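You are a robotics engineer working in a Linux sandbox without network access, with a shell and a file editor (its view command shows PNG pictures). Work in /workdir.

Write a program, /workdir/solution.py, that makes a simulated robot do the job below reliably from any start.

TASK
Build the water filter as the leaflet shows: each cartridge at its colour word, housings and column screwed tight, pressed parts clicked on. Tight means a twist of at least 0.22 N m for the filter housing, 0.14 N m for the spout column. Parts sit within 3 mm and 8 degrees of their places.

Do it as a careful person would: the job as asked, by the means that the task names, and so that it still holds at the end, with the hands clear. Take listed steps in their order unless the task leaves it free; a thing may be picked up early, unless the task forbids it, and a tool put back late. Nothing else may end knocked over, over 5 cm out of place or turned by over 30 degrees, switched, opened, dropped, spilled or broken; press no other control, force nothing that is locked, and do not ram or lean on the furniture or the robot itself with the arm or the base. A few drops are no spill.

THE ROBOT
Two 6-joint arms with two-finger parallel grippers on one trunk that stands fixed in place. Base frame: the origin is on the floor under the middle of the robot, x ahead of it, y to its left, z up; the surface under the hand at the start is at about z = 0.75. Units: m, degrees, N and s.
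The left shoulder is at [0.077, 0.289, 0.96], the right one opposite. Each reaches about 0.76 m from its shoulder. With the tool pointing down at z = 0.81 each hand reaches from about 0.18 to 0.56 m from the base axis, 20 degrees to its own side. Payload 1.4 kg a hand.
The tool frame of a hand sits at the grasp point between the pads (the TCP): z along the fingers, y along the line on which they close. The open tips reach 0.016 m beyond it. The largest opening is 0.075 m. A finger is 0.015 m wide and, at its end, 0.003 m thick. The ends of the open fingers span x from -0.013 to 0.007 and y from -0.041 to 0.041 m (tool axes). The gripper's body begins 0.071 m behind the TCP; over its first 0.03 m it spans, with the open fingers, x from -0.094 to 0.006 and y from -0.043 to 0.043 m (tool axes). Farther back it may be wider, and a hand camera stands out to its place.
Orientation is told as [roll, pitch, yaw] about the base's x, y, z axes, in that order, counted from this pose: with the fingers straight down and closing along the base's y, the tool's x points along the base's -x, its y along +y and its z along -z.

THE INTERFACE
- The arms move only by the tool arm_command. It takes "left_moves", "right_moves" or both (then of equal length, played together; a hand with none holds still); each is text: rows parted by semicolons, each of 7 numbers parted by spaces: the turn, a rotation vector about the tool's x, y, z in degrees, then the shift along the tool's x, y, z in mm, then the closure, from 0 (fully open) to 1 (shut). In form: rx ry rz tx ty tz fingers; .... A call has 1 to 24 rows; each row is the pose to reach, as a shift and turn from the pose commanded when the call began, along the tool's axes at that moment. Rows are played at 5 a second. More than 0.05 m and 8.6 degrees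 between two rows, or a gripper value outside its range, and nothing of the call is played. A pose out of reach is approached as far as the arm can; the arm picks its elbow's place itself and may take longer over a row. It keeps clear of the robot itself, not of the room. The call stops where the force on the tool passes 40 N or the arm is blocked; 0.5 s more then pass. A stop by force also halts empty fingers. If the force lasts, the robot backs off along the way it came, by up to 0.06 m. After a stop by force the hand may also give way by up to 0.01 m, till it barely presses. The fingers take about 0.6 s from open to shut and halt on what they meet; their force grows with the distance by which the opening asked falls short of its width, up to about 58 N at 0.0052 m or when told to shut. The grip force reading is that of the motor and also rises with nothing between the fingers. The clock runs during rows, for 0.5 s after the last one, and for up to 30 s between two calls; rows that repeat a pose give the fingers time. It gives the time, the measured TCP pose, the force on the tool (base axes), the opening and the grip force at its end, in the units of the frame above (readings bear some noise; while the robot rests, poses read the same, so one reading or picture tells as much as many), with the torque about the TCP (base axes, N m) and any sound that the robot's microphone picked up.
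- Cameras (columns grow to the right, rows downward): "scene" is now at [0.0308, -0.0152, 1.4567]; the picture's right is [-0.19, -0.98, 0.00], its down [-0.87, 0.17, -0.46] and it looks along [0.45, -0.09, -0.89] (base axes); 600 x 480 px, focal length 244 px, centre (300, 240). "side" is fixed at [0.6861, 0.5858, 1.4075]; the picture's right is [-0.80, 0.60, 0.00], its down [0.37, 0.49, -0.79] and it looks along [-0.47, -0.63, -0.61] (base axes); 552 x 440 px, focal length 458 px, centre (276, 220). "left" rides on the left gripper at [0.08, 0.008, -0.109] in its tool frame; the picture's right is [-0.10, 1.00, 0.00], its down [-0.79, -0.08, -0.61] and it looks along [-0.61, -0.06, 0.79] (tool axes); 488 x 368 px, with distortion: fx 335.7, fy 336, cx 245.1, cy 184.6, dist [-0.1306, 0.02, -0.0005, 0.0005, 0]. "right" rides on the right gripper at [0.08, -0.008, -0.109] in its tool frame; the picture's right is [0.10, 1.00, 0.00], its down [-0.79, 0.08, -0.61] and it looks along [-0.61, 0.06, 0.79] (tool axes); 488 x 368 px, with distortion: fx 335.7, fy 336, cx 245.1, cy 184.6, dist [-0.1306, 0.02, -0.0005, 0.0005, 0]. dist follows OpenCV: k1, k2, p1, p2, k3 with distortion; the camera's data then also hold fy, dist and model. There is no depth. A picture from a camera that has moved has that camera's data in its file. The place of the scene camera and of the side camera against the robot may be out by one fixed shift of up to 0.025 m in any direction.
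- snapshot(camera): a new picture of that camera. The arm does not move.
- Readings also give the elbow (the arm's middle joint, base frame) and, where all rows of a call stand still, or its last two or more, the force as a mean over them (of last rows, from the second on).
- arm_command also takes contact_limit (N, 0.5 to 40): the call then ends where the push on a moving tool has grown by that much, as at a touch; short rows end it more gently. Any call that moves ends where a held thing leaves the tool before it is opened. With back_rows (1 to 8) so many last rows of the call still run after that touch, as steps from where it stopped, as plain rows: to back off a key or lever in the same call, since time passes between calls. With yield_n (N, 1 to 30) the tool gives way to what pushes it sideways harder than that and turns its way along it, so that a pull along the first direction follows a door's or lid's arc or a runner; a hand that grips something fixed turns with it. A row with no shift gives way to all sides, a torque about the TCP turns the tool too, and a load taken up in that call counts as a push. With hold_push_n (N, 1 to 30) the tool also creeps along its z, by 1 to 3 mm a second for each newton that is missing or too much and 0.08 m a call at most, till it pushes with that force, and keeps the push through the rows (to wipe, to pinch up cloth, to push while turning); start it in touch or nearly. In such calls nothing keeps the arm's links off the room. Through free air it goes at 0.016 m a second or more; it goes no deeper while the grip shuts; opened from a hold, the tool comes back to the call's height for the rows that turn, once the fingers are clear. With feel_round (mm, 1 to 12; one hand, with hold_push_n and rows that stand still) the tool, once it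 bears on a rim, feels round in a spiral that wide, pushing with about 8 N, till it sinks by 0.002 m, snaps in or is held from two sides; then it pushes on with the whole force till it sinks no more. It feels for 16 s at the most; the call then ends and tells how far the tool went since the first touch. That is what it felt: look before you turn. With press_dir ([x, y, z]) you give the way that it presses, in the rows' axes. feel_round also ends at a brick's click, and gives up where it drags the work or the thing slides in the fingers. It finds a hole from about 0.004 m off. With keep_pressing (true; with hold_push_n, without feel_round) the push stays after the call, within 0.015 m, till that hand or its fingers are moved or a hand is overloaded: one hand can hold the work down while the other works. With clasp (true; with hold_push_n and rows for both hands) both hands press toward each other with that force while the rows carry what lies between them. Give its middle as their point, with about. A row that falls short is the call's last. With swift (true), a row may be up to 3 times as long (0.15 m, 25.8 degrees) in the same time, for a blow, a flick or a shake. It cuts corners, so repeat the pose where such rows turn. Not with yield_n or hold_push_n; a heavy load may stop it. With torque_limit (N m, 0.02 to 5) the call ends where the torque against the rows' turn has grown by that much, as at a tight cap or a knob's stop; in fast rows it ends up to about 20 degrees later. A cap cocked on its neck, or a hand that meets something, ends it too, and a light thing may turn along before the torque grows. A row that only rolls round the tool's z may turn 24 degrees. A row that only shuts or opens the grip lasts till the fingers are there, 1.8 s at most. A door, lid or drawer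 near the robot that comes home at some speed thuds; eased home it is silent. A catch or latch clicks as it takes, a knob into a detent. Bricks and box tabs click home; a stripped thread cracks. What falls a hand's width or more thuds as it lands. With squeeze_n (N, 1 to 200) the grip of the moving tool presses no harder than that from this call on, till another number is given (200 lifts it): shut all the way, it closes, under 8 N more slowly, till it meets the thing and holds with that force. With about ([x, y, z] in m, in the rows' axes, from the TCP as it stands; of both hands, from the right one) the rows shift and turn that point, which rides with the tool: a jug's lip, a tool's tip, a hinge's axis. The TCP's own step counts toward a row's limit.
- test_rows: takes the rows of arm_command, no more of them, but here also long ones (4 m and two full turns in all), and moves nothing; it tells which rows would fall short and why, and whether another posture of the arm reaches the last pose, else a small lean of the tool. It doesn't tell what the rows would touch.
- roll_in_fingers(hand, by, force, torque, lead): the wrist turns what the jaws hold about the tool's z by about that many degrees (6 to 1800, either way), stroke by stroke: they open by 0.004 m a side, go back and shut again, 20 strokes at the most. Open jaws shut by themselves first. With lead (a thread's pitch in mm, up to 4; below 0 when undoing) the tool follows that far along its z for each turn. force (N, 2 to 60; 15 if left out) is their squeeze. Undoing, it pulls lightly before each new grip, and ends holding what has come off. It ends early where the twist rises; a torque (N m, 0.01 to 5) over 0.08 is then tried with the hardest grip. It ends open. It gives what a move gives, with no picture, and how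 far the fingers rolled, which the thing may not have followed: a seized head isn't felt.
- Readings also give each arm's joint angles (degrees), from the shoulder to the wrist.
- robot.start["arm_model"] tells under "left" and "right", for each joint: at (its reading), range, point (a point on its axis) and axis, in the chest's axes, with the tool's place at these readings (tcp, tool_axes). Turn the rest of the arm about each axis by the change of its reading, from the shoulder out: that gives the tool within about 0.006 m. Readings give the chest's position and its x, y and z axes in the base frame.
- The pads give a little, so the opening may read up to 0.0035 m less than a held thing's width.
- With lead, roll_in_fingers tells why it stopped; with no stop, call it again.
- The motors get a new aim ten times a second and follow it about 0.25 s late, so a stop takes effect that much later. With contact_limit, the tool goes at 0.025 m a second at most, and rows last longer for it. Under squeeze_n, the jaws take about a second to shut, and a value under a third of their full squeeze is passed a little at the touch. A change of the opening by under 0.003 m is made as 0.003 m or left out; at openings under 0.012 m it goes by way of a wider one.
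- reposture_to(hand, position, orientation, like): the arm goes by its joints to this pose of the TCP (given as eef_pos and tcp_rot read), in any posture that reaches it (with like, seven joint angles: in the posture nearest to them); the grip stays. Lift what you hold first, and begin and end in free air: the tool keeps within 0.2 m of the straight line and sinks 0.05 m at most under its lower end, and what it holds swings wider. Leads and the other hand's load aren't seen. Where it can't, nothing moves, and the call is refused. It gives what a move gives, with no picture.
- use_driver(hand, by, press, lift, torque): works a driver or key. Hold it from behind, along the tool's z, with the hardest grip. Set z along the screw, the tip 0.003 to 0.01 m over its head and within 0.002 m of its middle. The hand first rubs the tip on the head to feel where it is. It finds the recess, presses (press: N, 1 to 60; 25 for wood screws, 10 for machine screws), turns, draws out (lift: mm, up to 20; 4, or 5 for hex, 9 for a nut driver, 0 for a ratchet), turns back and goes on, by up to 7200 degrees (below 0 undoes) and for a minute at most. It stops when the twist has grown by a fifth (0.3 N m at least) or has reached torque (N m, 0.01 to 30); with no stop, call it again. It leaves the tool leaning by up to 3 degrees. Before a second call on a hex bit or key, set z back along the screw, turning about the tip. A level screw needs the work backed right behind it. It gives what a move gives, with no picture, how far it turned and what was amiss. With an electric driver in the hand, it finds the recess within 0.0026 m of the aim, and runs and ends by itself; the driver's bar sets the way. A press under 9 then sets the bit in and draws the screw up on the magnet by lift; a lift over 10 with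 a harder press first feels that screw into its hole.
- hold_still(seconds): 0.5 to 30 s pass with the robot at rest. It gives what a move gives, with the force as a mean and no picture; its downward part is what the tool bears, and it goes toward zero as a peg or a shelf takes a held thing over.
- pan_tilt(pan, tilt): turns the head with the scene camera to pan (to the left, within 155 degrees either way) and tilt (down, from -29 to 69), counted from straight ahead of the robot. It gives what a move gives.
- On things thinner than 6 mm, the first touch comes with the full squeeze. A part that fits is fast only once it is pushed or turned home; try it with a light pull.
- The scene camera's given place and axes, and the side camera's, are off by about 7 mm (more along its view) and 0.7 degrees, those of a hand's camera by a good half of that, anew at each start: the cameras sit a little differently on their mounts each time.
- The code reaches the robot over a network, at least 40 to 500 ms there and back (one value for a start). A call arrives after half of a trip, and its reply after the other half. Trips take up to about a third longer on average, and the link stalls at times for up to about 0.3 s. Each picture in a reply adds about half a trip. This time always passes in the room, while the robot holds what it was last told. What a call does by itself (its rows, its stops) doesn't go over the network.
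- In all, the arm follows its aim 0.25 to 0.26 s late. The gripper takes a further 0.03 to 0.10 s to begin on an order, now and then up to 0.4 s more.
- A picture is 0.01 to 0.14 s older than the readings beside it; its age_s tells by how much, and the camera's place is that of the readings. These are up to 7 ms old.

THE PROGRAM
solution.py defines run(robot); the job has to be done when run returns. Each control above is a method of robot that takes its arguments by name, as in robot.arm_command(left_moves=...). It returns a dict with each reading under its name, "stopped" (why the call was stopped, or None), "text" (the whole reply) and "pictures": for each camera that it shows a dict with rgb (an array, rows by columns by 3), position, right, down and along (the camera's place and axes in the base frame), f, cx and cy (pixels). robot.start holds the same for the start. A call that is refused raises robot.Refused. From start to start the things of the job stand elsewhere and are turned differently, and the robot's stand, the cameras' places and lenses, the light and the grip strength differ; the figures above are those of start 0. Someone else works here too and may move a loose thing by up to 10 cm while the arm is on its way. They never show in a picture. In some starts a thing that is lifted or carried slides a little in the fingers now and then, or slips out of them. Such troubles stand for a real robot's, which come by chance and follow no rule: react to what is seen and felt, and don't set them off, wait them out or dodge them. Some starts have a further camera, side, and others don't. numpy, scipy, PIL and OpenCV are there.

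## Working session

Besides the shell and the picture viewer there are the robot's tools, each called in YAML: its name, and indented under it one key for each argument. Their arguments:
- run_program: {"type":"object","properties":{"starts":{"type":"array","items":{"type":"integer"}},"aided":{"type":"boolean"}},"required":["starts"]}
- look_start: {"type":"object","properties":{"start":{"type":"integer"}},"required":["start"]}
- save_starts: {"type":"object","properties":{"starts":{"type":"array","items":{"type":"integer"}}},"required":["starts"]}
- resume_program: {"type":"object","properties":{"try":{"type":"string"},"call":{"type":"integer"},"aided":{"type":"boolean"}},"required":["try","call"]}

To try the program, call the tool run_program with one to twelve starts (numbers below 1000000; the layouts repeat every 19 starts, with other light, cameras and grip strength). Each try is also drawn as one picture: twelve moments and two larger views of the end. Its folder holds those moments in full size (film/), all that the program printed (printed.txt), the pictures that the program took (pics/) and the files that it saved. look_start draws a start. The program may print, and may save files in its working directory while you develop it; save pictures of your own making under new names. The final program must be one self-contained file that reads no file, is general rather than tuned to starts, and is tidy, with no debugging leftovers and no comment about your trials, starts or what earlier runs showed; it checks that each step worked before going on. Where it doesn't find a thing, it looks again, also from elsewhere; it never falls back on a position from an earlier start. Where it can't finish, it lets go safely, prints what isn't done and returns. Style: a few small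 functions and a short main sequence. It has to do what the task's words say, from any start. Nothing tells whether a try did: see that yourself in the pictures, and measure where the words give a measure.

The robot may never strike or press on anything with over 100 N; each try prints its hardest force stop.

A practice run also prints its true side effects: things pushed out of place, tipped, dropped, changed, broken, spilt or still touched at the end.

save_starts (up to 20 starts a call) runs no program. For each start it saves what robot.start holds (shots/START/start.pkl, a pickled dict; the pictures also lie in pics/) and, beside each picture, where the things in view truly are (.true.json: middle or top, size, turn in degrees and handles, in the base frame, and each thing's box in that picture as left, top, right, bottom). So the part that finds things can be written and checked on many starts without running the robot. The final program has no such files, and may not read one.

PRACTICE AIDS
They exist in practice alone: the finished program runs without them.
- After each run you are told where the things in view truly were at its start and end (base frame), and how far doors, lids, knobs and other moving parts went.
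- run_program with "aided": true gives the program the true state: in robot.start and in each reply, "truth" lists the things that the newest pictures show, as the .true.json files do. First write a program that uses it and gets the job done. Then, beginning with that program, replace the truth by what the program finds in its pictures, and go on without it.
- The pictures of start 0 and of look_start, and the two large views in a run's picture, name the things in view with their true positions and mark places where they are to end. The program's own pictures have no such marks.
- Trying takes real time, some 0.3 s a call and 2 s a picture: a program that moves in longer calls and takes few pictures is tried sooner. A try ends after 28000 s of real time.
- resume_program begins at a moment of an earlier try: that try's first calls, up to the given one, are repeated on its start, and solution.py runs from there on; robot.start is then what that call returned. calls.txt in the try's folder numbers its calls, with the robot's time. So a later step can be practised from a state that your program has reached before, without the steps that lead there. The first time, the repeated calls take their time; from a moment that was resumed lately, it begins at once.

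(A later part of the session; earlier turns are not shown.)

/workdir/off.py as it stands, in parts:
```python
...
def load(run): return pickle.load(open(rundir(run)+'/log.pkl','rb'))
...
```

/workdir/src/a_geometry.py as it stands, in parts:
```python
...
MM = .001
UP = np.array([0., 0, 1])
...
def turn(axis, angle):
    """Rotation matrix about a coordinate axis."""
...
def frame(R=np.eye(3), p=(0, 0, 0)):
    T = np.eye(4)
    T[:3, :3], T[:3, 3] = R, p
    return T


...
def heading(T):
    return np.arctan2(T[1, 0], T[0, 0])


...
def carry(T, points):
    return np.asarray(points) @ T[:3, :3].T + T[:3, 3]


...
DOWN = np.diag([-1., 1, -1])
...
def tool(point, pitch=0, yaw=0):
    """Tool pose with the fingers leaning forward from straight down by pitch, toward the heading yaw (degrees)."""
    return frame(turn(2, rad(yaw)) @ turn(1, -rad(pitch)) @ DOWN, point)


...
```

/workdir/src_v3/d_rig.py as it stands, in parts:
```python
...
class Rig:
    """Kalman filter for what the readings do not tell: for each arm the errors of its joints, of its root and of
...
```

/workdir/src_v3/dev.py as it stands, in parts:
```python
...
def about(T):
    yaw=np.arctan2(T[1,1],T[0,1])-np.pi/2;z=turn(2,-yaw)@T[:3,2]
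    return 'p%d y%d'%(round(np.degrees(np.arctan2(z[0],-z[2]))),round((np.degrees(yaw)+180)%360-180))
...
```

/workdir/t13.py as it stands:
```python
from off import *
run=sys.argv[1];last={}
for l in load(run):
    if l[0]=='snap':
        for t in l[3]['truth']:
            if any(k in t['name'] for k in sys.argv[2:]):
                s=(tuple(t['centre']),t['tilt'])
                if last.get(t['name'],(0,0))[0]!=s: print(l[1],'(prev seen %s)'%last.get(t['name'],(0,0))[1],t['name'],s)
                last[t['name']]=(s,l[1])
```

```bash
cd /workdir; for r in runs/025*; do echo $r; grep -E "^(MARK|END)|MISHAP|NOT THERE|MISSING|RELAY|ROUTE|Traceback" $r/dev.txt | awk '{if($1=="MARK") printf "| %s:%s #%s %s ", $5,$6,$2,$3; else if ($1=="plan") printf "RELAY "; else printf "[%s] ", substr($0,3,50)}'; echo; done
```

```text
runs/025_start100
| 1:seal #78 t=136 | 2:seal #100 t=216 | 3:seal #122 t=265 | 4:white #144 t=317 | 5:black #162 t=349 | 6:orange #180 t=376 | 7:cap #200 t=411 | 8:cap #221 t=448 [NOT THERE] [MISSING cap 0.11 [221.  396.  753.7]] [ ROUTE margin -4.4 [array([0.2, 0.3, 0.9]), array(] [ ROUTE margin -1.0 [array([0.2, 0.3, 0.9]), array(] [ ROUTE margin -5.0 [array([0.2, 0.3, 1. ]), array(] | 9:cap #267 t=520 | 10:housing #297 t=577 | 11:housing #371 t=742 | 12:housing #453 t=916 [MISHAP the base was not found] [MISHAP the base was not found] [ ROUTE margin -1.5 [array([ 0.3, -0. ,  1.1]), arr] | 13:strainer #613 t=1268 | 14:limiter #632 t=1299 | 15:elbow #655 t=1339 RELAY [ ROUTE margin -2.4 [array([ 0.2, -0.2,  0.9]), arr] | 16:column #691 t=1403 [MISHAP the column did not go in] [MISHAP the column did not go in] | 17:knob #855 t=1688 | 18:spout #891 t=1748 [MISHAP the spout did not click] [MISHAP the spout did not click] [MISHAP the spout did not click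] [MISHAP the spout did not click] [MISHAP the spout did not click] [MISHAP the spout did not click] [D 1038 t=1957 cpu 159] 
runs/025_start102
| 1:seal #78 t=145 [MISHAP the fingers missed the seal] | 2:seal #120 t=262 [ ROUTE margin -25.0 [array([ 0.6, -0.1,  0.9]), ar] | 3:seal #155 t=350 | 4:orange #177 t=402 | 5:black #201 t=447 | 6:white #219 t=476 [MISHAP the white cartridge could not be brought to] [MISHAP the white cartridge could not be brought to] | 7:cap #285 t=589 [NOT THERE] | 8:cap #322 t=658 | 9:cap #340 t=688 | 10:housing #369 t=737 [MISHAP the housing does not lie well in the finger] | 11:housing #442 t=893 RELAY [MISHAP the housing was not seen on its thread] | 12:housing #536 t=1088 [MISHAP the housing was not seen on its thread] [MISHAP the housing was not seen on its thread] [MISHAP the housing was not seen on its thread] [MISHAP the housing was not seen on its thread] [MISHAP the housing was not seen on its thread] [MISHAP the housing was not seen on its thread] [D 618 t=1227 cpu 79] 
runs/025_start106
| 1:seal #80 t=152 | 2:seal #94 t=208 | 3:seal #129 t=291 | 4:orange #144 t=321 | 5:black #168 t=364 | 6:white #192 t=404 [MISHAP the fingers missed the white cartridge] | 7:cap #225 t=457 [MISHAP no hand can get at the cap] [MISHAP no hand can get at the cap] RELAY [MISHAP the fingers missed the cap] RELAY [MISHAP the fingers missed the cap] RELAY [MISHAP the fingers missed the cap] RELAY [MISHAP the fingers missed the cap] [D 320 t=607 cpu 60] 
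runs/025_start107
| 1:seal #80 t=143 | 2:seal #104 t=225 [MISHAP stopped in row 3 (right hand): the held thi] | 3:seal #151 t=326 | 4:orange #168 t=360 | 5:black #208 t=430 [MISHAP the black cartridge did not go in] [MISHAP the black cartridge did not go in] [MISHAP the black cartridge did not go in] | 6:white #377 t=719 [NOT THERE] [MISSING white cartridge 0.09 [290.  105.  753.7]] [MISSING white cartridge 0.17 [390.5  97.5 753.7]] [MISSING white cartridge 0.12 [177.5 124.5 753.7]] [D 505 t=963 cpu 71] 
runs/025_start111
| 1:seal #79 t=137 | 2:seal #100 t=211 | 3:seal #124 t=262 | 4:orange #139 t=293 | 5:black #158 t=325 | 6:white #178 t=358 | 7:cap #198 t=390 | 8:cap #220 t=428 | 9:cap #256 t=485 | 10:housing #301 t=555 | 11:housing #365 t=699 [MISHAP the housing does not lie well in the finger] [MISHAP the housing does not lie well in the finger] | 12:housing #471 t=906 [MISHAP the housing does not lie well in the finger] [MISHAP the housing does not lie well in the finger] [MISHAP the housing does not lie well in the finger] [MISHAP the housing does not lie well in the finger] [NOT THERE] [MISSING housing 0.01 [581.  351.2 753.7]] [MISSING housing 0.05 [ 372.5 -112.5  753.7]] [MISSING housing 0.05 [ 384.5 -100.5  753.7]] [D 652 t=1220 cpu 75] 
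runs/025_start97
| 1:seal #78 t=135 | 2:seal #99 t=211 | 3:seal #120 t=258 | 4:orange #146 t=314 | 5:black #166 t=353 | 6:white #184 t=382 | 7:cap #202 t=411 [MISHAP the cap did not go in] [MISHAP the cap did not go in] | 8:cap #292 t=555 | 9:cap #319 t=594 | 10:housing #338 t=624 | 11:housing #401 t=766 | 12:housing #483 t=942 | 13:strainer #557 t=1099 | 14:limiter #575 t=1127 | 15:elbow #594 t=1153 | 16:column #615 t=1184 | 17:knob #693 t=1339 | 18:spout #714 t=1370 [D 737 t=1404 cpu 79] 
```

```bash
cd /workdir && st(){ awk -v a="step $2 " -v b="step $(($3+1)) " 'index($0,"MARK")==1&&index($0,a){p=1} index($0,"MARK")==1&&index($0,b){p=0} p' runs/$1/dev.txt | cut -c1-${4:-140}; }; declare -f st > st.sh; st 025_start97 7 9; st 025_start97 15 15;  st 025_start97 17 18
```

```text
MARK 202 t=411 step 7 cap cpu 57
  plan cap [346.  70. 754.] 0.0 right direct p20 y52 p20 y10 level 4
    #205 fit cap  q 0.66 seen 1.00 [ 0.  -0.1 -0. ] [ 0.6 -2.6  0.2] z 753.9
    #208 fit cap  q 0.66 seen 1.00 [ 0.  -0.1  0. ] [ 1.3 -1.  -0.5] z 753.2
   at grasp [-0.1  0.1 -0.1 -0.3  1.6 -0.5]
   width 21.8 of 23.6
   lag 0.9
    #212 fit cap held q 0.53 seen 0.50 [ 0.3 -0.3 -0. ] [ 2.1  0.5 -0.4] z 899.0
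    #212 fit cap held q 0.55 seen 0.51 [5.2 4.2 0.1] [-1.   0.6  2. ] z 901.4
    base False [-0.  0.  0.]
    #212 fit orange ca  q 0.43 seen 0.69 [-0.1  0.   0. ] [ 0.7 -0.5 -0.2] z 779.8
     peck tries 1 miss [-0.6 -0.2] depth 2.5
     peck tries 1 miss [ 0.4 -0.3] depth 3.5
     peck tries 1 miss [ 0.2 -0.1] depth 2.5
     peck tries 3 miss [0.2 0.4] depth 2.2
     peck tries 2 miss [0.8 0.5] depth 2.3
     peck tries 1 miss [0.1 0.1] depth 2.8
     peck tries 1 miss [ 0.8 -0. ] depth 2.4
  MISHAP the cap did not go in
    #241 fit cap held q 0.56 seen 0.50 [ 0.2 -0.3 -0. ] [ 0.3  0.1 -0.1] z 901.7
    #241 fit cap held q 0.66 seen 0.50 [ 0.6  5.  -0.6] [-2.3  0.9  2. ] z 903.7
    base False [-0.  0.  0.]
    #241 fit orange ca  q 0.42 seen 0.75 [-0. -0. -0.] [ 0.7  1.  -1. ] z 779.0
     peck tries 2 miss [0.8 0.3] depth 2.8
     peck tries 1 miss [-0.6  0.1] depth 3.0
     peck tries 1 miss [0.2 0.1] depth 1.8
     peck tries 1 miss [-0.5 -0.2] depth 1.7
     peck tries 1 miss [0.1 1. ] depth 1.6
     peck tries 2 miss [0.4 0.6] depth 2.6
     peck tries 2 miss [0.4 0.9] depth 1.5
  MISHAP the cap did not go in
    #268 fit cap held q 0.58 seen 0.50 [ 0.2 -0.5 -0. ] [ 0.4  0.4 -0.4] z 772.5
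    #268 fit cap held q 0.65 seen 0.51 [3.1 4.7 0. ] [-1.6 -1.9  1.9] z 774.8
   put down [ 0.1 -0.   0.  -0.3 -0.1 -0.9]
  plan cap [347.  67. 753.] 0.0 right direct p20 y52 p20 y10 level 4
    #276 fit cap  q 0.68 seen 1.00 [ 0.  -0.1 -0. ] [-0.7 -2.   0.7] z 754.4
    #279 fit cap  q 0.73 seen 1.00 [ 0.1 -0.1  0. ] [-0.7 -0.8  0. ] z 753.7
   at grasp [-0.2  0.2 -0.3  0.8 -0.9 -1.4]
   width 21.8 of 23.6
   lag 1.3
    #283 fit cap held q 0.46 seen 0.57 [0. 0. 0.] [ 1.8  1.6 -0.5] z 902.7
    #283 fit cap held q 0.57 seen 0.55 [-1.   6.2 -2.5] [ 0.1 -0.6  1.4] z 904.5
    base True [-0.1  0.7 -0.3]
    #283 fit orange ca  q 0.46 seen 0.74 [-0.2 -0.1  0. ] [ 0.9  0.4 -0.8] z 779.2
     peck tries 2 miss [0.7 0.3] depth 6.4
    lowered [ 0.  -0.2 -0.   1.1 -0.9 -0.9]
    pushed [ 0.1 -0.  -0.1  1.6  0.  -1.9]
    base True [ 0.   0.5 -0.1]
    #292 fit cap  q 0.66 seen 1.00 [-0.1  0.1  0. ] [ 1.  -0.4 -0.4] z 879.6
MARK 292 t=555 step 8 cap cpu 60
  plan cap [346. 160. 754.] 0.0 right direct p20 y58 p20 y20 level 4
    #295 fit cap  q 0.69 seen 1.00 [ 0.  -0.1 -0. ] [-0.  -1.9  0.6] z 754.3
    #298 fit cap  q 0.71 seen 1.00 [ 0.  -0.1 -0. ] [ 0.6 -1.1  0.3] z 754.0
   at grasp [ 0.  -0.3 -0.  -2.8  0.1  0.2]
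   width 22.1 of 23.6
   lag 4.2
    #303 fit cap held q 0.34 seen 0.50 [0.1 0.1 0. ] [1.9 0.5 0.8] z 902.4
    #303 fit cap held q 0.47 seen 0.47 [1.7 5.7 0.2] [-0.4 -0.5  2.1] z 903.7
    base False [0. 0. 0.]
    #303 fit black car  q 0.64 seen 0.78 [-0.3 -0.2  0. ] [-0.   0.9 -0.9] z 779.1
    #305 fit cap held q 0.58 seen 0.44 [ 0. -0.  0.] [-0.9  0.1  0.5] z 897.9
    #305 fit cap held q 0.57 seen 0.48 [-2.   0.8 -0.1] [-0.9 -0.5  0.6] z 897.9
    base False [0. 0. 0.]
    #305 fit black car  q 0.54 seen 0.69 [-0.1 -0.1  0. ] [-0.1  1.4 -0.2] z 779.8
     peck tries 1 miss [-0.8 -0.2] depth -0.4
     peck tries 1 miss [0.5 0.7] depth -1.0
     peck tries 1 miss [-0.1  0. ] depth 6.2
    lowered [ 0.2 -0.4 -0.1  0.5  0.5  2.5]
    pushed [ 0.2 -0.1  0.  -0.4  0.5  1. ]
    base False [0. 0. 0.]
    #319 fit cap  q 0.68 seen 1.00 [-0.   0.4  0. ] [-0.4  2.4 -0.1] z 879.9
MARK 319 t=594 step 9 cap cpu 61
  plan cap [346. 250. 754.] 0.6 left direct p34 y-10 p34 y-38 level 4
    #322 fit cap  q 0.74 seen 1.00 [ 0.  -0.1 -0. ] [ 0.4 -1.8 -0.4] z 753.3
    #325 fit cap  q 0.61 seen 1.00 [ 0.  -0.2  0. ] [-0.2 -0.1 -0.3] z 753.4
   at grasp [-0.1 -0.1  0.  -0.5 -0.5  0.4]
   width 21.8 of 23.6
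   lag -3.7
    #329 fit cap held q 0.62 seen 0.61 [-0.2 -1.   0. ] [ 1.5 -1.4 -1.4] z 896.4
    #329 fit cap held q 0.63 seen 0.61 [-0.1 -1.7  0.4] [ 1.9 -1.8 -1.5] z 896.2
    base True [-0.  -0.1 -0.2]
    #329 fit white car  q 0.51 seen 0.69 [ 0.  -0.4 -0. ] [ 0.4 -0.7 -0.1] z 779.9
     peck tries 2 miss [0.2 0.2] depth 9.8
    lowered [-0.  -0.3  0.2  2.   0.4 -0.5]
    pushed [-0.  -0.2  0.1  1.6 -1.  -1.7]
    base True [ 0.1 -0.7  0.1]
    #338 fit cap  q 0.61 seen 1.00 [-0.1 -0.2 -0. ] [ 0.4 -0.2 -0. ] z 880.0
MARK 594 t=1153 step 15 elbow cpu 74
  plan elbow [ 366. -397.  754.] 1.7 right direct p41 y0 p41 y0 level 14
    #596 fit elbow  q 0.61 seen 1.00 [ 0.  -0.1  0.8] [ 2.2 -0.3 -0.4] z 753.3
    #599 fit elbow  q 0.58 seen 1.00 [ 0.  -0.1 -0.1] [-1.   0.2  0.2] z 753.9
   at grasp [-0.3  0.1  0.2  1.1  0.9  1.8]
   width 27.8 of 29.0
   lag -2.7
    #603 fit elbow held q 0.61 seen 0.77 [ 0.2 -0.6  0.1] [-1.1  0.   0.6] z 809.7
    #603 fit elbow held q 0.65 seen 0.76 [-0.1 -0.9  6. ] [-1.2  0.2  0.5] z 809.6
    base True [-0.  -0.5 -0.2]
     peck tries 2 miss [0.6 0.3] depth 5.5
    push 3 [0, 0] 2.6  [1.5, 1.0, 1.4] [-0.01, -0.03, 0.04]
    push 8 [0, 0] 0.1  [-0.3, -0.1, 9.7] [-0.06, 0.05, 0.03]
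    push 12 [0, 0] -1.5  [0.4, -1.3, 13.5] [-0.04, 0.03, 0.03]
   #610 1178s   {'heard': 'snap'}
    push 16 [0, 0] -5.1 snap [-0.9, -0.4, 20.1] [-0.07, 0.1, -0.01]
    eased [ 0.2  0.3 -0.3 -0.6  0.6  1. ]
    base True [ 0.1 -0.6  0.1]
    #615 fit elbow  q 0.56 seen 0.97 [-0.3  0.5 -0.6] [0.1 0.  0.8] z 780.8
MARK 693 t=1339 step 17 knob cpu 77
  plan knob [ 357. -470.  754.] 1.3 right direct p41 y-30 p41 y9 level 5
    #695 fit knob  q 0.52 seen 1.00 [0. 0. 0.] [-0.   0.4  0.9] z 754.6
    #698 fit knob  q 0.33 seen 1.00 [-0.  0.  0.] [-0.4  1.1  1.5] z 755.2
   at grasp [-0.1  0.3  0.1 -1.1 -0.7  1.8]
   width 25.0 of 26.0
   lag -3.7
    #702 fit knob held q 0.29 seen 0.67 [0.1 0.4 0. ] [-1.1  0.   0.9] z 799.5
    #702 fit knob held q 0.30 seen 0.64 [-0.   0.7  0.8] [-1.1 -0.   0.8] z 799.4
    base True [ 0.   0.1 -1. ]
     peck tries 2 miss [-1.  -0.3] depth 5.2
    push 3 [0, 0] 1.7  [-0.5, -0.2, 5.8] [0.01, 0.06, -0.02]
    push 9 [0, 0] 0.5  [0.2, 0.4, 10.3] [0.01, 0.04, 0.02]
    push 14 [0, 0] -1.8  [-1.3, -0.6, 17.5] [0.03, 0.02, 0.02]
   #709 1364s   {'heard': 'snap'}
    push 20 [0, 0] -7.9 snap [-1.2, -1.1, 20.5] [0.09, 0.09, -0.01]
    eased [-0.1 -0.2 -0.1 -0.7 -0.4  0.4]
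    base True [ 0.2 -0.5  0.6]
    #714 fit knob  q 0.62 seen 1.00 [-0.2  0.   0. ] [-0.2 -0.   0.7] z 780.7
MARK 714 t=1370 step 18 spout cpu 78
  plan spout [ 459. -536.  754.] 0.3 right direct p20 y0 p20 y0 level 46
    #716 fit spout  q 0.42 seen 0.81 [ 0.1 -0.   4.8] [ 5.3 -2.4  0. ] z 753.7
    #719 fit spout  q 0.53 seen 1.00 [ 0.3 -0.   2.4] [-0.6  0.3 -0.9] z 752.8
   at grasp [ 0.8  0.2  2.1 -1.1  0.6 -1.8]
   width 7.7 of 8.4
   lag 3.9
    #723 fit spout held q 0.54 seen 0.68 [ 0.  -0.2  0.5] [ 1.8 -0.2 -1.4] z 864.2
    #723 fit spout held q 0.50 seen 0.76 [0.5 1.8 1.8] [-0.4  0.   1.7] z 867.3
    base False [ 0. -0.  0.]
    #723 fit column  q 0.33 seen 0.41 [-0. -0. -0.] [-3.5 -6.5 -0.1] z 779.9
    #725 fit spout held q 0.47 seen 0.77 [-0.3 -0.1  0.4] [-3.   0.2 -1.2] z 862.3
    #725 fit spout held q 0.61 seen 0.80 [-1.1  3.9 -0.5] [-0.1  0.4 -2.2] z 861.3
    base False [ 0. -0.  0.]
    #725 fit column  q 0.28 seen 0.26 [-0.1  0.   0. ] [-0.3 -0.5 -0.1] z 779.9
     peck tries 1 miss [-0.6 -0.3] depth 5.8
    push 3 [0, 0] -2.2  [1.5, 0.1, 0.4] [0.01, -0.02, 0.02]
    push 7 [0, 0] -6.6  [0.2, -0.2, 9.3] [0.0, 0.04, 0.04]
   #730 1394s   {'heard': 'snap'}
    push 10 [0, 0] -8.1 snap [2.2, 1.2, 14.0] [-0.02, 0.3, 0.01]
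    eased [ 0.   0.3 -0.3 -1.2  0.  -6.1]
    base False [ 0. -0.  0.]
    #735 fit spout  q 0.43 seen 0.62 [0.  0.3 1.2] [-0.2  0.6 -0.8] z 839.2
END 737 t=1404 cpu 79
```

View /workdir/runs/025_start97/film.png

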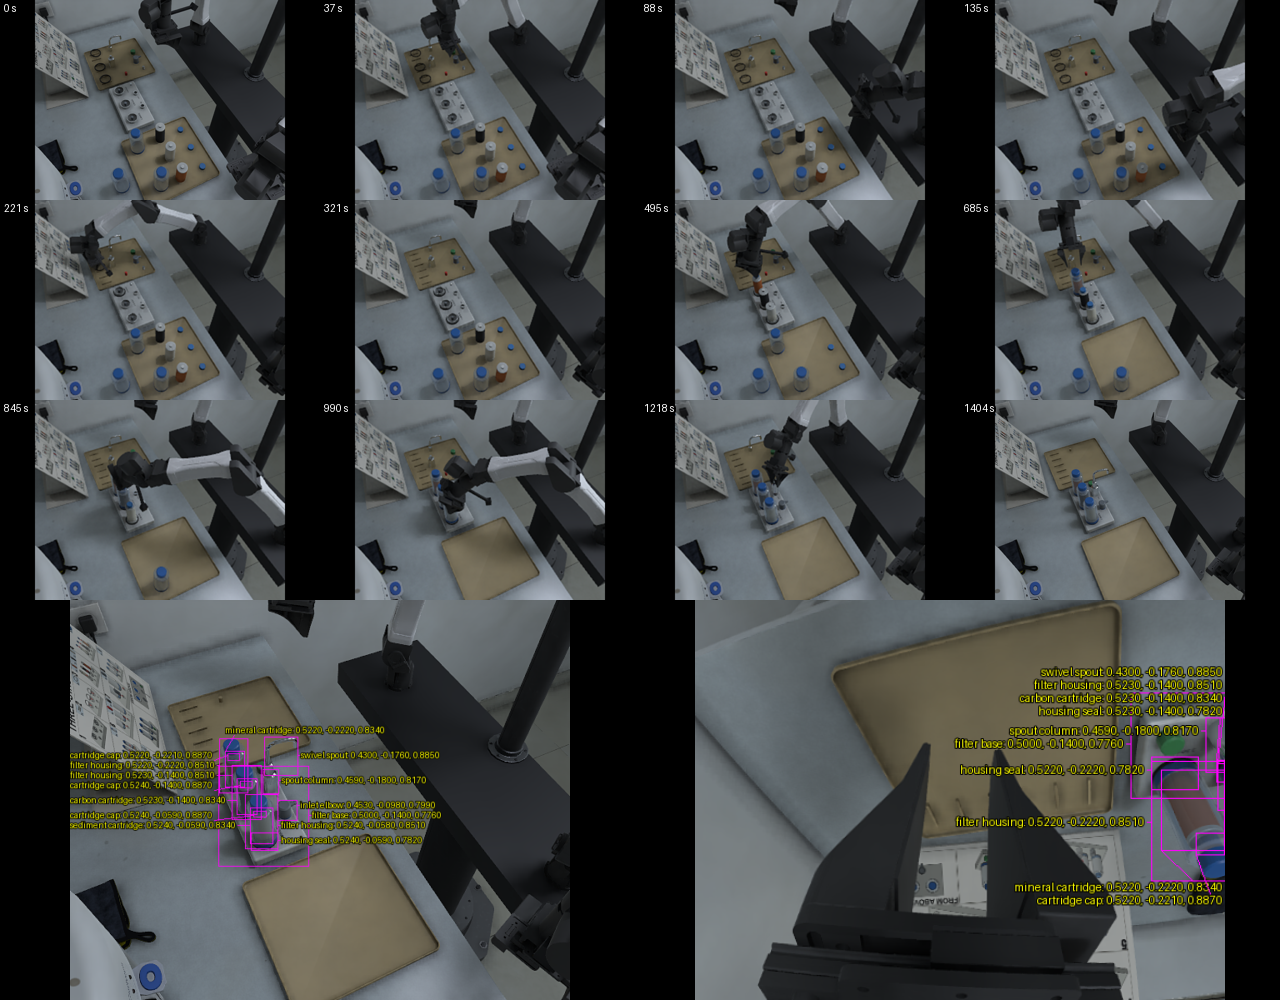

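```bash
cd /workdir && python3 off.py 025_start97 212,241,283,303,719,723,725,735 4 1 && python3 t13.py 025_start97 "swivel" 
```

```text
[212, 241, 283, 303, 719, 723, 725, 735]
```

View /workdir/v/a.png

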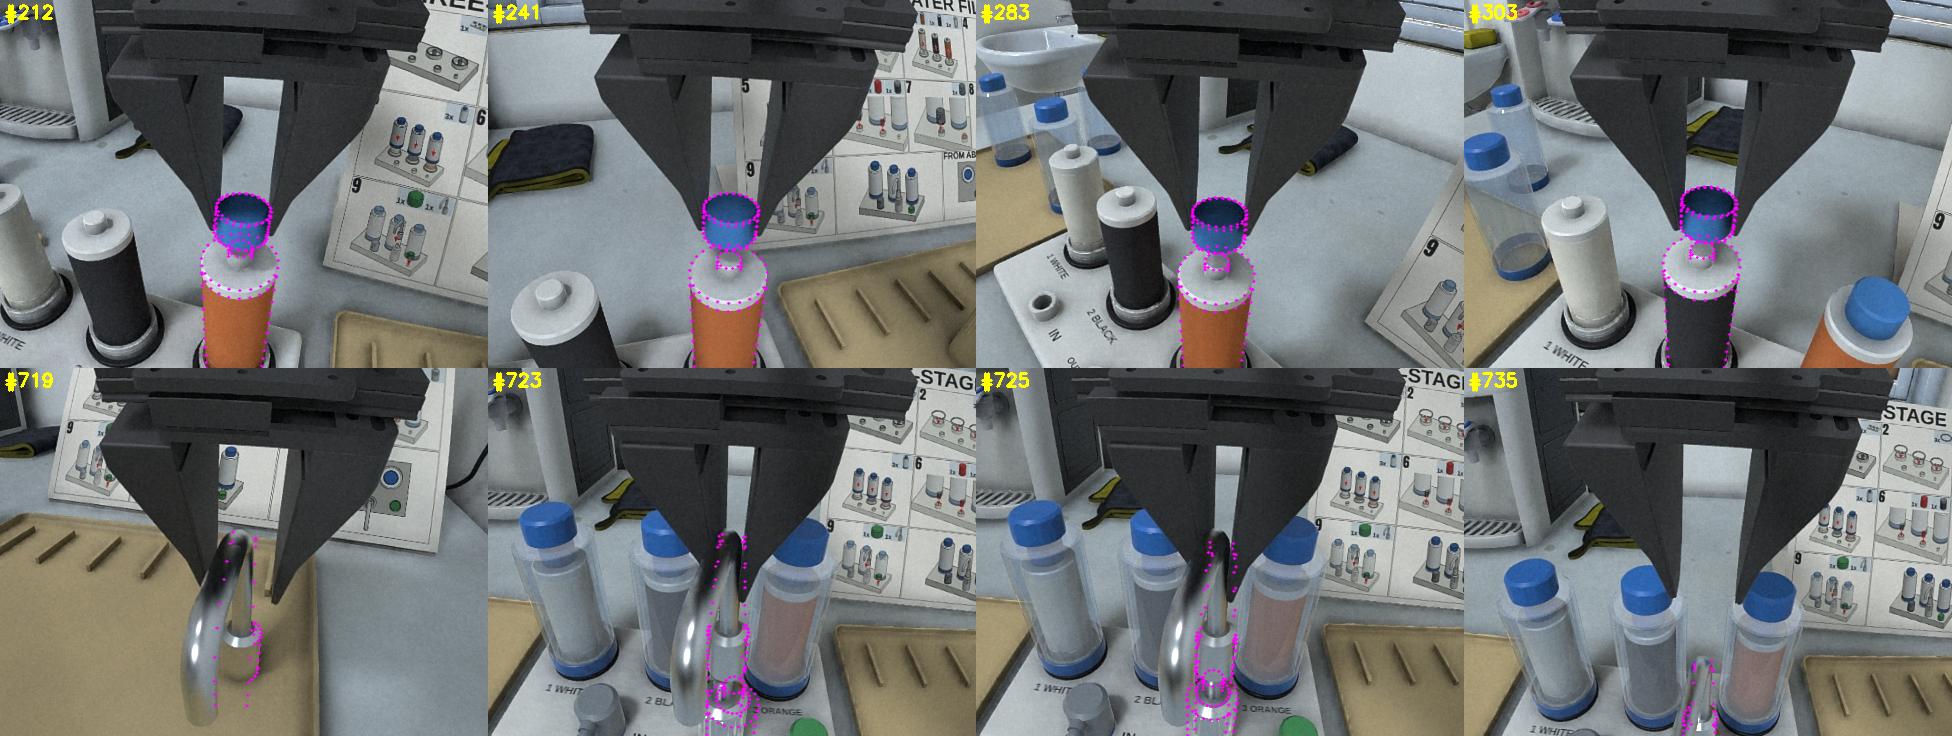

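```bash
cd /workdir && cat > t15.py <<'E'
# held thing vs. seat: estimate against truth
from off import *
TN={'housing':('filter housing',66),'orange cartridge':('mineral',54),'black cartridge':('carbon',54),'white cartridge':('sediment',54),'cap':('cartridge cap',6.7),'limiter':('limiter',9.7),'strainer':('strainer',9.7),'column':('column',36.7)}
for run in sys.argv[2:]:
  for l in load(run):
    if l[0]!='snap': continue
    d=l[3];F=d['fits']
    if len(F)<2 or F[0][0]!=F[1][0] or F[0][0] not in TN or sys.argv[1] not in F[0][0]: continue
    name,h=TN[F[0][0]];tr=[t for t in d['truth'] if name in t['name']]
    if not tr: continue
    t=min(tr,key=lambda t:norm(np.array(t['centre'])-carry(F[0][2],UP*h*MM)))
    if len(F)>2:
        n2,h2=TN[F[2][0]];s=[t for t in d['truth'] if n2 in t['name']]
        if not s: continue
        shift=np.array(s[0]['centre'])-carry(F[2][2],UP*h2*MM)
    else: continue
    side=l[2];rig=Rig();rig.x=d['x'];G=rig.tool(side,d['q']);A=turn(2,heading(G@frame(DOWN))).T
    e=lambda T:(A@(carry(T,UP*h*MM)+shift-t['centre'])*1000).round(1)
    print(run[-3:],l[1],side[0],about(G),'prior',e(F[0][1]),'kept %.2f'%F[0][3],e(F[0][2]),'slid %.2f'%F[1][3],e(F[1][2]),'tilt',t['tilt'],'est %.1f %.1f'%tuple(np.degrees(np.arccos(f[2][2,2])) for f in F[:2]),'sup %.2f'%F[2][3],(A@shift*1000).round(1))
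E
python3 t15.py cap 025_start97 025_start100 025_start102 025_start111; python3 t15.py hous 025_start97 025_start100 025_start102 025_start111
```

```text
t97 212 r p19 y10 prior [ 0.3 -0.4 -2.7] kept 0.53 [ 2.5 -0.3 -3.1] slid 0.55 [-0.1 -0.2 -0.8] tilt 1 est 0.4 7.0 sup 0.43 [ 3.2 -4.4  0.2]
t97 241 r p20 y-20 prior [ 2.8  0.5 -1.5] kept 0.56 [ 3.   0.7 -1.6] slid 0.66 [0.9 0.5 0.5] tilt 0 est 0.9 4.6 sup 0.42 [ 5.5 -3.8  1. ]
t97 283 r p20 y41 prior [-0.9 -0.3 -0.3] kept 0.46 [ 1.5 -0.3 -0.8] slid 0.57 [-0.5 -0.7  1. ] tilt 1 est 0.3 6.5 sup 0.46 [-0.2 -4.9  0.8]
t97 303 r p19 y19 prior [-0.8  0.1 -1.8] kept 0.34 [ 1.2 -0.  -1. ] slid 0.47 [-0.7 -0.4  0.3] tilt 0 est 0.3 6.1 sup 0.64 [ 2.5 -4.9  0.9]
t97 305 r p25 y20 prior [-0.6  0.2  0.3] kept 0.58 [-1.4  0.5  0.8] slid 0.57 [-1.6  0.2  0.8] tilt 6 est 0.3 2.0 sup 0.54 [ 2.3 -5.7  0.2]
t97 329 l p34 y-38 prior [-0.9 -0.6  0.6] kept 0.62 [ 1.  -0.8 -0.8] slid 0.63 [ 1.5 -0.8 -1. ] tilt 1 est 0.9 1.5 sup 0.51 [ 5.7 -0.1  0.1]
100 210 l p-10 y-141 prior [-0.3  1.3 -2.2] kept 0.28 [ 0.1  1.2 -2.4] slid 0.39 [ 0.5  0.8 -2.6] tilt 1 est 0.2 6.1 sup 0.55 [-0.3 -4.2 -0.4]
100 213 l p-6 y8 prior [ 0.1 -0.6 -1.5] kept 0.59 [ 0.9 -1.  -3.7] slid 0.59 [ 0.8 -0.9 -3.6] tilt 6 est 0.7 1.7 sup 0.55 [-4.7  4.4 -0.2]
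100 252 l p-1 y47 prior [ 1.3 -0.2 -0.8] kept 0.27 [ 1.3 -0.5 -1.5] slid 0.43 [ 1.1 -0.5 -1. ] tilt 0 est 0.3 7.1 sup 0.49 [1.1 7.2 0.1]
100 254 l p4 y2 prior [ 0.   0.4 -0.1] kept 0.65 [-0.1  0.4 -0.1] slid 0.68 [ 0.3  0.5 -0.6] tilt 7 est 0.2 2.5 sup 0.46 [-3.7  6.6  0.2]
100 289 l p41 y-36 prior [ 0.  -0.2 -0.3] kept 0.49 [-0.8  0.1 -0.2] slid 0.52 [-4.   0.2  0.9] tilt 1 est 0.8 2.9 sup 0.39 [-8.2  3.3  0.6]
102 314 r p19 y9 prior [ 0.1 -0.7 -1.3] kept 0.48 [ 0.7 -0.8 -1.5] slid 0.58 [-1.9 -0.   0.9] tilt 1 est 0.5 8.7 sup 0.39 [ 1.4 -3.3  0.3]
102 332 r p27 y18 prior [ 1.5 -0.9 -0.9] kept 0.47 [ 1.5 -0.5 -0.2] slid 0.54 [-0.3 -0.9  1. ] tilt 0 est 0.3 3.5 sup 0.60 [ 1.7 -3.6  0.7]
102 350 l p42 y-35 prior [ 0.2 -0.1 -1.9] kept 0.52 [ 2.1 -0.3 -1.1] slid 0.51 [ 7.  -0.3 -4.2] tilt 2 est 1.4 9.2 sup 0.26 [3.5 0.8 0.3]
111 210 r p35 y23 prior [ 0.5 -0.7 -4.5] kept 0.16 [ 2.7 -0.7 -5.8] slid 0.58 [ 4.3 -0.5 -1.6] tilt 1 est 0.3 2.8 sup 0.34 [12.9  2.   1.5]
111 230 l p25 y-40 prior [-0.6  0.3 -1.4] kept 0.50 [-0.3  0.   0.5] slid 0.54 [-2.1  0.3  1.6] tilt 2 est 1.8 6.0 sup 0.56 [ 1.7 10.4  0.6]
111 266 l p20 y-33 prior [ 0.1  0.3 -2.8] kept 0.61 [ 1.5 -0.  -2.5] slid 0.63 [-0.6  0.2 -0.6] tilt 1 est 0.6 5.7 sup 0.57 [ 1.4  9.1 -0.3]
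t97 348 r p41 y40 prior [ 3.4 -1.5 -2. ] kept 0.25 [ 4.3 -1.2 -1.1] slid 0.28 [ 5.4 -1.8  0. ] tilt 1 est 2.1 4.5 sup 0.00 [ 0.6 -5.7 -0. ]
t97 352 r p40 y40 prior [ 4.3 -3.  -0.3] kept 0.25 [ 4.5 -3.3 -0.4] slid 0.27 [ 4.2 -3.5  0.8] tilt 2 est 1.1 2.8 sup 0.00 [ 0.6 -6.8 -0. ]
t97 414 l p62 y-28 prior [ 0.4 -0.1  3.4] kept 0.66 [0.6 0.3 1.5] slid 0.64 [10.7 -0.2  3. ] tilt 1 est 1.0 1.2 sup 0.00 [ 5.9 -0.9 -0. ]
t97 424 l p62 y-28 prior [-1.   2.2  1. ] kept 0.63 [-1.4  2.   0.8] slid 0.64 [-2.   2.   0.6] tilt 1 est 1.5 3.1 sup 0.00 [ 4.6 -1.  -0. ]
t97 493 l p40 y-23 prior [3.1 8.6 3.4] kept 0.36 [2.1 8.7 5.5] slid 0.38 [0.3 8.8 6.7] tilt 2 est 2.3 1.4 sup 0.02 [ 8.4  6.8 -0. ]
t97 499 l p42 y-22 prior [-0.   2.5  5. ] kept 0.36 [-0.8  2.3  5.2] slid 0.37 [-1.1  2.4  5.3] tilt 0 est 0.7 1.1 sup 0.00 [ 6.4 -1.4 -0. ]
100 306 l p19 y-37 prior [-2.7 -0.1 -0.3] kept 0.54 [-1.  -0.7 -1.4] slid 0.53 [ 0.2 -0.9 -2.3] tilt 1 est 1.5 2.1 sup 0.34 [-8.3  1.5 -0. ]
100 322 l p20 y-37 prior [-2.7 -0.3 -1.1] kept 0.53 [-2.1 -0.3 -1.9] slid 0.57 [-1.7 -0.3 -2.2] tilt 0 est 1.4 1.7 sup 0.43 [-9.6  1.3 -0.2]
100 381 l p27 y17 prior [-0.3  0.4 -1.2] kept 0.47 [ 0.7  0.4 -1.4] slid 0.52 [ 3.4  0.6 -3.1] tilt 1 est 0.6 2.2 sup 0.20 [-2.1  7.4  0. ]
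100 393 l p27 y17 prior [ 3.2  0.5 -0.9] kept 0.47 [ 5.2  0.6 -2. ] slid 0.47 [ 5.7  0.5 -2.4] tilt 0 est 2.1 2.5 sup 0.15 [-0.9  6.4  0.2]
100 465 l p34 y-7 prior [-5.   2.6  3.2] kept 0.41 [-6.7  1.5  2.4] slid 0.46 [-7.8  0.4  2.2] tilt 0 est 2.8 4.1 sup 0.00 [-5.   8.9 -0. ]
100 494 l p35 y-22 prior [-8.9  3.1  2.5] kept 0.55 [-8.2  4.7  1.7] slid 0.56 [-7.2  4.7  1.4] tilt 2 est 2.3 1.9 sup 0.00 [-7.2  7.2 -0. ]
100 540 r p33 y66 prior [1.6 1.9 1.9] kept 0.28 [-1.6  1.4  1.4] slid 0.28 [-2.9  1.1  1.7] tilt 1 est 2.1 2.6 sup 0.00 [ 7.   7.4 -0. ]
100 552 r p35 y65 prior [-5.3 -0.5  2.2] kept 0.29 [-6.2 -1.   2.3] slid 0.30 [-7.4 -0.7  2.5] tilt 2 est 1.0 1.5 sup 0.00 [ 3.6  5.7 -0. ]
102 379 r p48 y38 prior [ 4.  -0.3  0.4] kept 0.37 [ 3.4 -0.9  0.6] slid 0.26 [ 2.2 -0.8  1.8] tilt 1 est 2.3 1.9 sup 0.00 [ 1.  -3.1 -0. ]
102 388 r p48 y24 prior [ 4.4 -1.7  2.8] kept 0.26 [ 3.9 -1.7  3.2] slid 0.30 [ 2.9 -1.2  4.4] tilt 1 est 0.3 1.3 sup 0.00 [ 2.2 -5.1 -0. ]
102 392 r p48 y24 prior [ 3.3 -3.2  1.8] kept 0.27 [ 3.  -3.1  2.1] slid 0.30 [ 1.9 -2.5  3.3] tilt 1 est 0.5 1.4 sup 0.00 [ 2.2 -5.  -0. ]
102 467 r p41 y32 prior [ 5.3 -1.6 -1.2] kept 0.24 [-0.2 -2.2  0.4] slid 0.35 [-7.6 -3.  -1.8] tilt 1 est 2.6 12.1 sup 0.00 [ 2.1 -4.3 -0. ]
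102 471 r p52 y32 prior [-6.  -4.1 -3.4] kept 0.26 [-5.2 -3.3 -3.2] slid 0.25 [-1.8 -2.9 -0.3] tilt 11 est 1.1 7.6 sup 0.00 [ 3.1 -5.6 -0. ]
102 547 l p54 y-6 prior [-0. -2.  4.] kept 0.35 [ 0.3 -1.9  4.4] slid 0.46 [ 0.6 -1.1  4. ] tilt 1 est 1.7 3.0 sup 0.00 [ 6.3 -3.5 -0. ]
102 557 l p55 y-6 prior [ 1.6 -0.8  3.3] kept 0.32 [ 1.1 -0.7  3.8] slid 0.33 [13.1 -2.1  2.3] tilt 0 est 1.1 4.6 sup 0.00 [ 6.1 -3.5 -0. ]
111 312 l p54 y-16 prior [ 1.4 -1.1  2. ] kept 0.45 [ 1.4 -2.7  3.2] slid 0.48 [-11.2  -3.5   3.2] tilt 2 est 1.7 0.7 sup 0.00 [ 9.3  9.2 -0. ]
111 316 l p55 y-16 prior [3.7 0.5 1.3] kept 0.46 [ 3.4  1.7 -0.9] slid 0.55 [-4.3  1.4 -0.9] tilt 3 est 1.6 2.0 sup 0.00 [ 9.9  9.3 -0. ]
111 404 l p33 y-25 prior [-2.2 -1.6  2.2] kept 0.38 [-0.1 -2.1  3.3] slid 0.39 [ 1.5 -2.   0.7] tilt 1 est 1.8 1.1 sup 0.10 [2.8 7.4 0. ]
111 408 l p33 y-25 prior [ 8.3 -0.5  2.9] kept 0.42 [ 9.  -0.4  2.8] slid 0.42 [ 9.2 -0.5  2.9] tilt 0 est 2.5 3.0 sup 0.10 [11.5  8.7  0. ]
```

```bash
cd /workdir && . ./st.sh; st 025_start111 11 12 | grep -vE "static|stroke " | head -90; python3 t13.py 025_start111 "cap" | tail -12
```

```text
MARK 365 t=699 step 11 housing cpu 60
  plan housing [490. 344. 754.] 1.1 left direct p34 y21 p34 y-25 level 69
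    #368 fit housing  q 0.56 seen 0.60 [-0.  0.  0.] [ 0.2 -0.1 -0.6] z 753.1
    #371 fit housing  q 0.34 seen 0.64 [-0.  0. -0.] [ 0.8  2.3 -0.2] z 753.5
   at grasp [ 0.1  0.1  0.   2.1 -2.   0.1]
   width 53.0 of 53.0
   lag 4.1
    #376 fit housing held q 0.01 seen 0.59 [ 0.8 -0.2 -0. ] [ 1.3  2.7 -1.6] z 905.9
    #376 fit housing held q 0.02 seen 0.44 [-2.6  1.1 -0. ] [-13.4  -4.5  -0.7] z 906.8
  MISHAP the housing does not lie well in the fingers
    #381 fit housing held q 0.01 seen 0.59 [ 1.2 -0.5 -0. ] [ 1.8  2.7 -2. ] z 904.5
    #381 fit housing held q 0.01 seen 0.46 [-2.4  1.   0.1] [-12.8  -3.4  -1.5] z 905.0
  MISHAP the housing does not lie well in the fingers
   #385 733s   {'heard': 'thud'}
    #386 fit housing held q 0.00 seen 0.62 [-0.  0. -0.] [0. 0. 0.] z 779.0
    #386 fit housing held q 0.00 seen 0.41 [-0.  0. -0.] [-12.  -2.   0.] z 779.0
   put down [ 0.1 -4.8  0.  23.   0.1 27.1]
  plan housing [647. 284. 753.] 1.1 left direct p34 y-2 p34 y-25 level 69
    #392 fit housing  q 0.12 seen 0.61 [ 0. -0.  0.] [-15.4  -5.7   0.5] z 754.2
    #394 fit housing  q 0.45 seen 1.00 [0.1 0.  0. ] [-20.1  -6.6  -4.1] z 749.6
  plan housing [627. 277. 750.] 1.1 left direct p34 y-2 p34 y-25 level 69
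    #396 fit housing  q 0.45 seen 0.60 [ 0.   0.1 -0. ] [-3.8 -0.5 -3.4] z 750.3
    #399 fit housing  q 0.38 seen 0.64 [ 0.1 -0.   0. ] [0.3 1.1 0. ] z 753.7
   at grasp [-0.   0.6  0.1  3.7  0.5  1.4]
   width 52.4 of 53.0
   lag 8.1
    #404 fit housing held q 0.38 seen 0.67 [ 0.4  0.9 -0. ] [ 0.9 -0.5  1.1] z 901.3
    #404 fit housing held q 0.39 seen 0.67 [ 0.4 -0.3 -0.8] [ 3.7 -1.7 -1.5] z 898.7
    base False [-0.  0.  0.]
    #404 fit black car  q 0.10 seen 0.01 [ 0.1 -0.1 -0. ] [ 3.  -0.6 -0. ] z 780.0
    base True [ 0.1 -0.2 -0.8]
    #408 fit housing held q 0.42 seen 0.67 [ 0.4  1.1 -0. ] [-0.3  0.6 -0. ] z 896.8
    #408 fit housing held q 0.42 seen 0.67 [0.4 1.6 0. ] [-0.7  0.7  0. ] z 896.9
    base False [-0.  0.  0.]
    #408 fit black car  q 0.10 seen 0.04 [-0.  0. -0.] [-4.4  1.8 -0. ] z 780.0
     peck tries 1 miss [-0.1 -0.7] depth -4.8
     peck tries 1 miss [-0.6 -0.4] depth -4.6
     peck tries 4 miss [-1.  -0.3] depth -4.2
     peck tries 4 miss [ 0.8 -1.3] depth -2.3
    thread height 12.3 lift 1.7
  strokes right p55 y101 140 level 118
    base False [-0.  0.  0.]
    #436 fit housing  q 0.35 seen 0.59 [ 0.2 -0.1 -0. ] [ 0.9  0.3 -0.4] z 792.6
    base False [-0.  0.  0.]
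    #471 fit housing  q 0.37 seen 0.59 [ 0.2 -0.7 -0. ] [-0.  -0.6  0.9] z 784.9
MARK 471 t=906 step 12 housing cpu 64
  plan housing [310. 356. 754.] 0.6 left direct p27 y13 p27 y-18 level 69
    #474 fit housing  q 0.58 seen 0.60 [0. 0. 0.] [ 0.9 -1.5 -0.4] z 753.3
    #477 fit housing  q 0.35 seen 0.59 [ 0.1  0.1 -0. ] [-1.7  0.9  2. ] z 755.7
   at grasp [ 0.1 -0.9 -0.  -3.7 -0.7 -1.4]
   width 51.9 of 53.0
   lag -0.3
    #482 fit housing held q 0.00 seen 0.53 [-0.1  0.8  0. ] [-2.   0.3 -0.3] z 893.6
    #482 fit housing held q 0.01 seen 0.38 [-1.2 -1.9 -0.2] [-14.3  -4.7   2. ] z 895.8
  MISHAP the housing does not lie well in the fingers
    #487 fit housing held q 0.01 seen 0.59 [-1.2  0.4  0. ] [-1.5  0.6 -0.7] z 905.8
    #487 fit housing held q 0.02 seen 0.38 [-2.   2.4  0. ] [-14.9  12.5  -0.9] z 905.6
  MISHAP the housing does not lie well in the fingers
   #491 939s   {'heard': 'thud'}
    #492 fit housing held q 0.01 seen 0.62 [-0.1  0.  -0. ] [-0.1 -0.3 -1.2] z 775.6
    #492 fit housing held q 0.01 seen 0.88 [ 0.3 -4.5 -0.8] [ 6.3  1.2 -4.9] z 771.9
   put down [ 0.  -5.  -0.1 25.2 -1.9 22.1]
  plan housing [516. 346. 753.] 2.5 left direct p41 y6 p41 y-48 level 69
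    #498 fit housing  q 0.57 seen 0.60 [0. 0. 0.] [-15.1  -3.3  -0.5] z 753.2
  plan housing [501. 343. 753.] 2.5 left direct p41 y6 p41 y-48 level 69
    #500 fit housing  q 0.57 seen 0.60 [0. 0. 0.] [-0.6  0.2  0.1] z 753.8
    #503 fit housing  q 0.31 seen 0.39 [ 0.  0. -0.] [0.2 1.5 1. ] z 754.7
   at grasp [ 0.3  0.2  0.1  1.8 -1.6  2.3]
   width 52.0 of 53.0
   lag 4.4
    #508 fit housing held q 0.00 seen 0.43 [-0.  0. -0.] [0. 0. 0.] z 916.0
    #508 fit housing held q 0.01 seen 0.08 [-0.  0. -0.] [-14.  14.   0.] z 916.0
  MISHAP the housing does not lie well in the fingers
    #513 fit housing held q 0.00 seen 0.43 [0. 0. 0.] [0. 0. 0.] z 914.3
    #513 fit housing held q 0.05 seen 0.08 [ 2.5 -0.  -0. ] [-14.6  -9.1  -0. ] z 914.3
  MISHAP the housing does not lie well in the fingers
    #518 fit housing held q 0.00 seen 0.43 [-0. -0.  0.] [0. 0. 0.] z 792.7
    #518 fit housing held q 0.03 seen 0.14 [-0. -0.  0.] [-14.  -6.   0.] z 792.7
   put down [  0.3 -10.4  -0.2  53.5   1.4  35.8]
  plan housing [543. 353. 753.] 3.6 left direct p34 y6 p34 y-48 level 69
    #524 fit housing  q 0.00 seen 0.60 [ 0.  0. -0.] [ -2.8 -12.2   0.3] z 754.0
    #526 fit housing  q 0.01 seen 1.00 [ 0. -0.  0.] [15.3  1.9 -0. ] z 753.7
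    #528 fit housing  q 0.00 seen 1.00 [0. 0. 0.] [-3.  -2.2 -0.3] z 753.4
    #530 fit housing  q 0.01 seen 1.00 [-0. -0.  0.] [ 3.1 -2.   0. ] z 753.7
  NOT THERE
  MISSING housing 0.01 [581.  351.2 753.7]
  MISSING housing 0.05 [ 372.5 -112.5  753.7]
  MISSING housing 0.05 [ 384.5 -100.5  753.7]
END 652 t=1220 cpu 75
640 (prev seen 637) cartridge cap ((0.466, 0.095, 0.763), 131)
640 (prev seen 640) cartridge cap ((0.622, 0.145, 0.762), 90)
640 (prev seen 640) cartridge cap ((0.487, -0.126, 0.887), 0)
642 (prev seen 640) cartridge cap ((0.466, 0.095, 0.763), 131)
642 (prev seen 642) cartridge cap ((0.622, 0.145, 0.762), 90)
642 (prev seen 642) cartridge cap ((0.487, -0.126, 0.887), 0)
644 (prev seen 642) cartridge cap ((0.466, 0.095, 0.763), 131)
644 (prev seen 644) cartridge cap ((0.622, 0.145, 0.762), 90)
644 (prev seen 644) cartridge cap ((0.487, -0.126, 0.887), 0)
646 (prev seen 644) cartridge cap ((0.466, 0.095, 0.763), 131)
646 (prev seen 646) cartridge cap ((0.622, 0.145, 0.762), 90)
646 (prev seen 646) cartridge cap ((0.487, -0.126, 0.887), 0)
```

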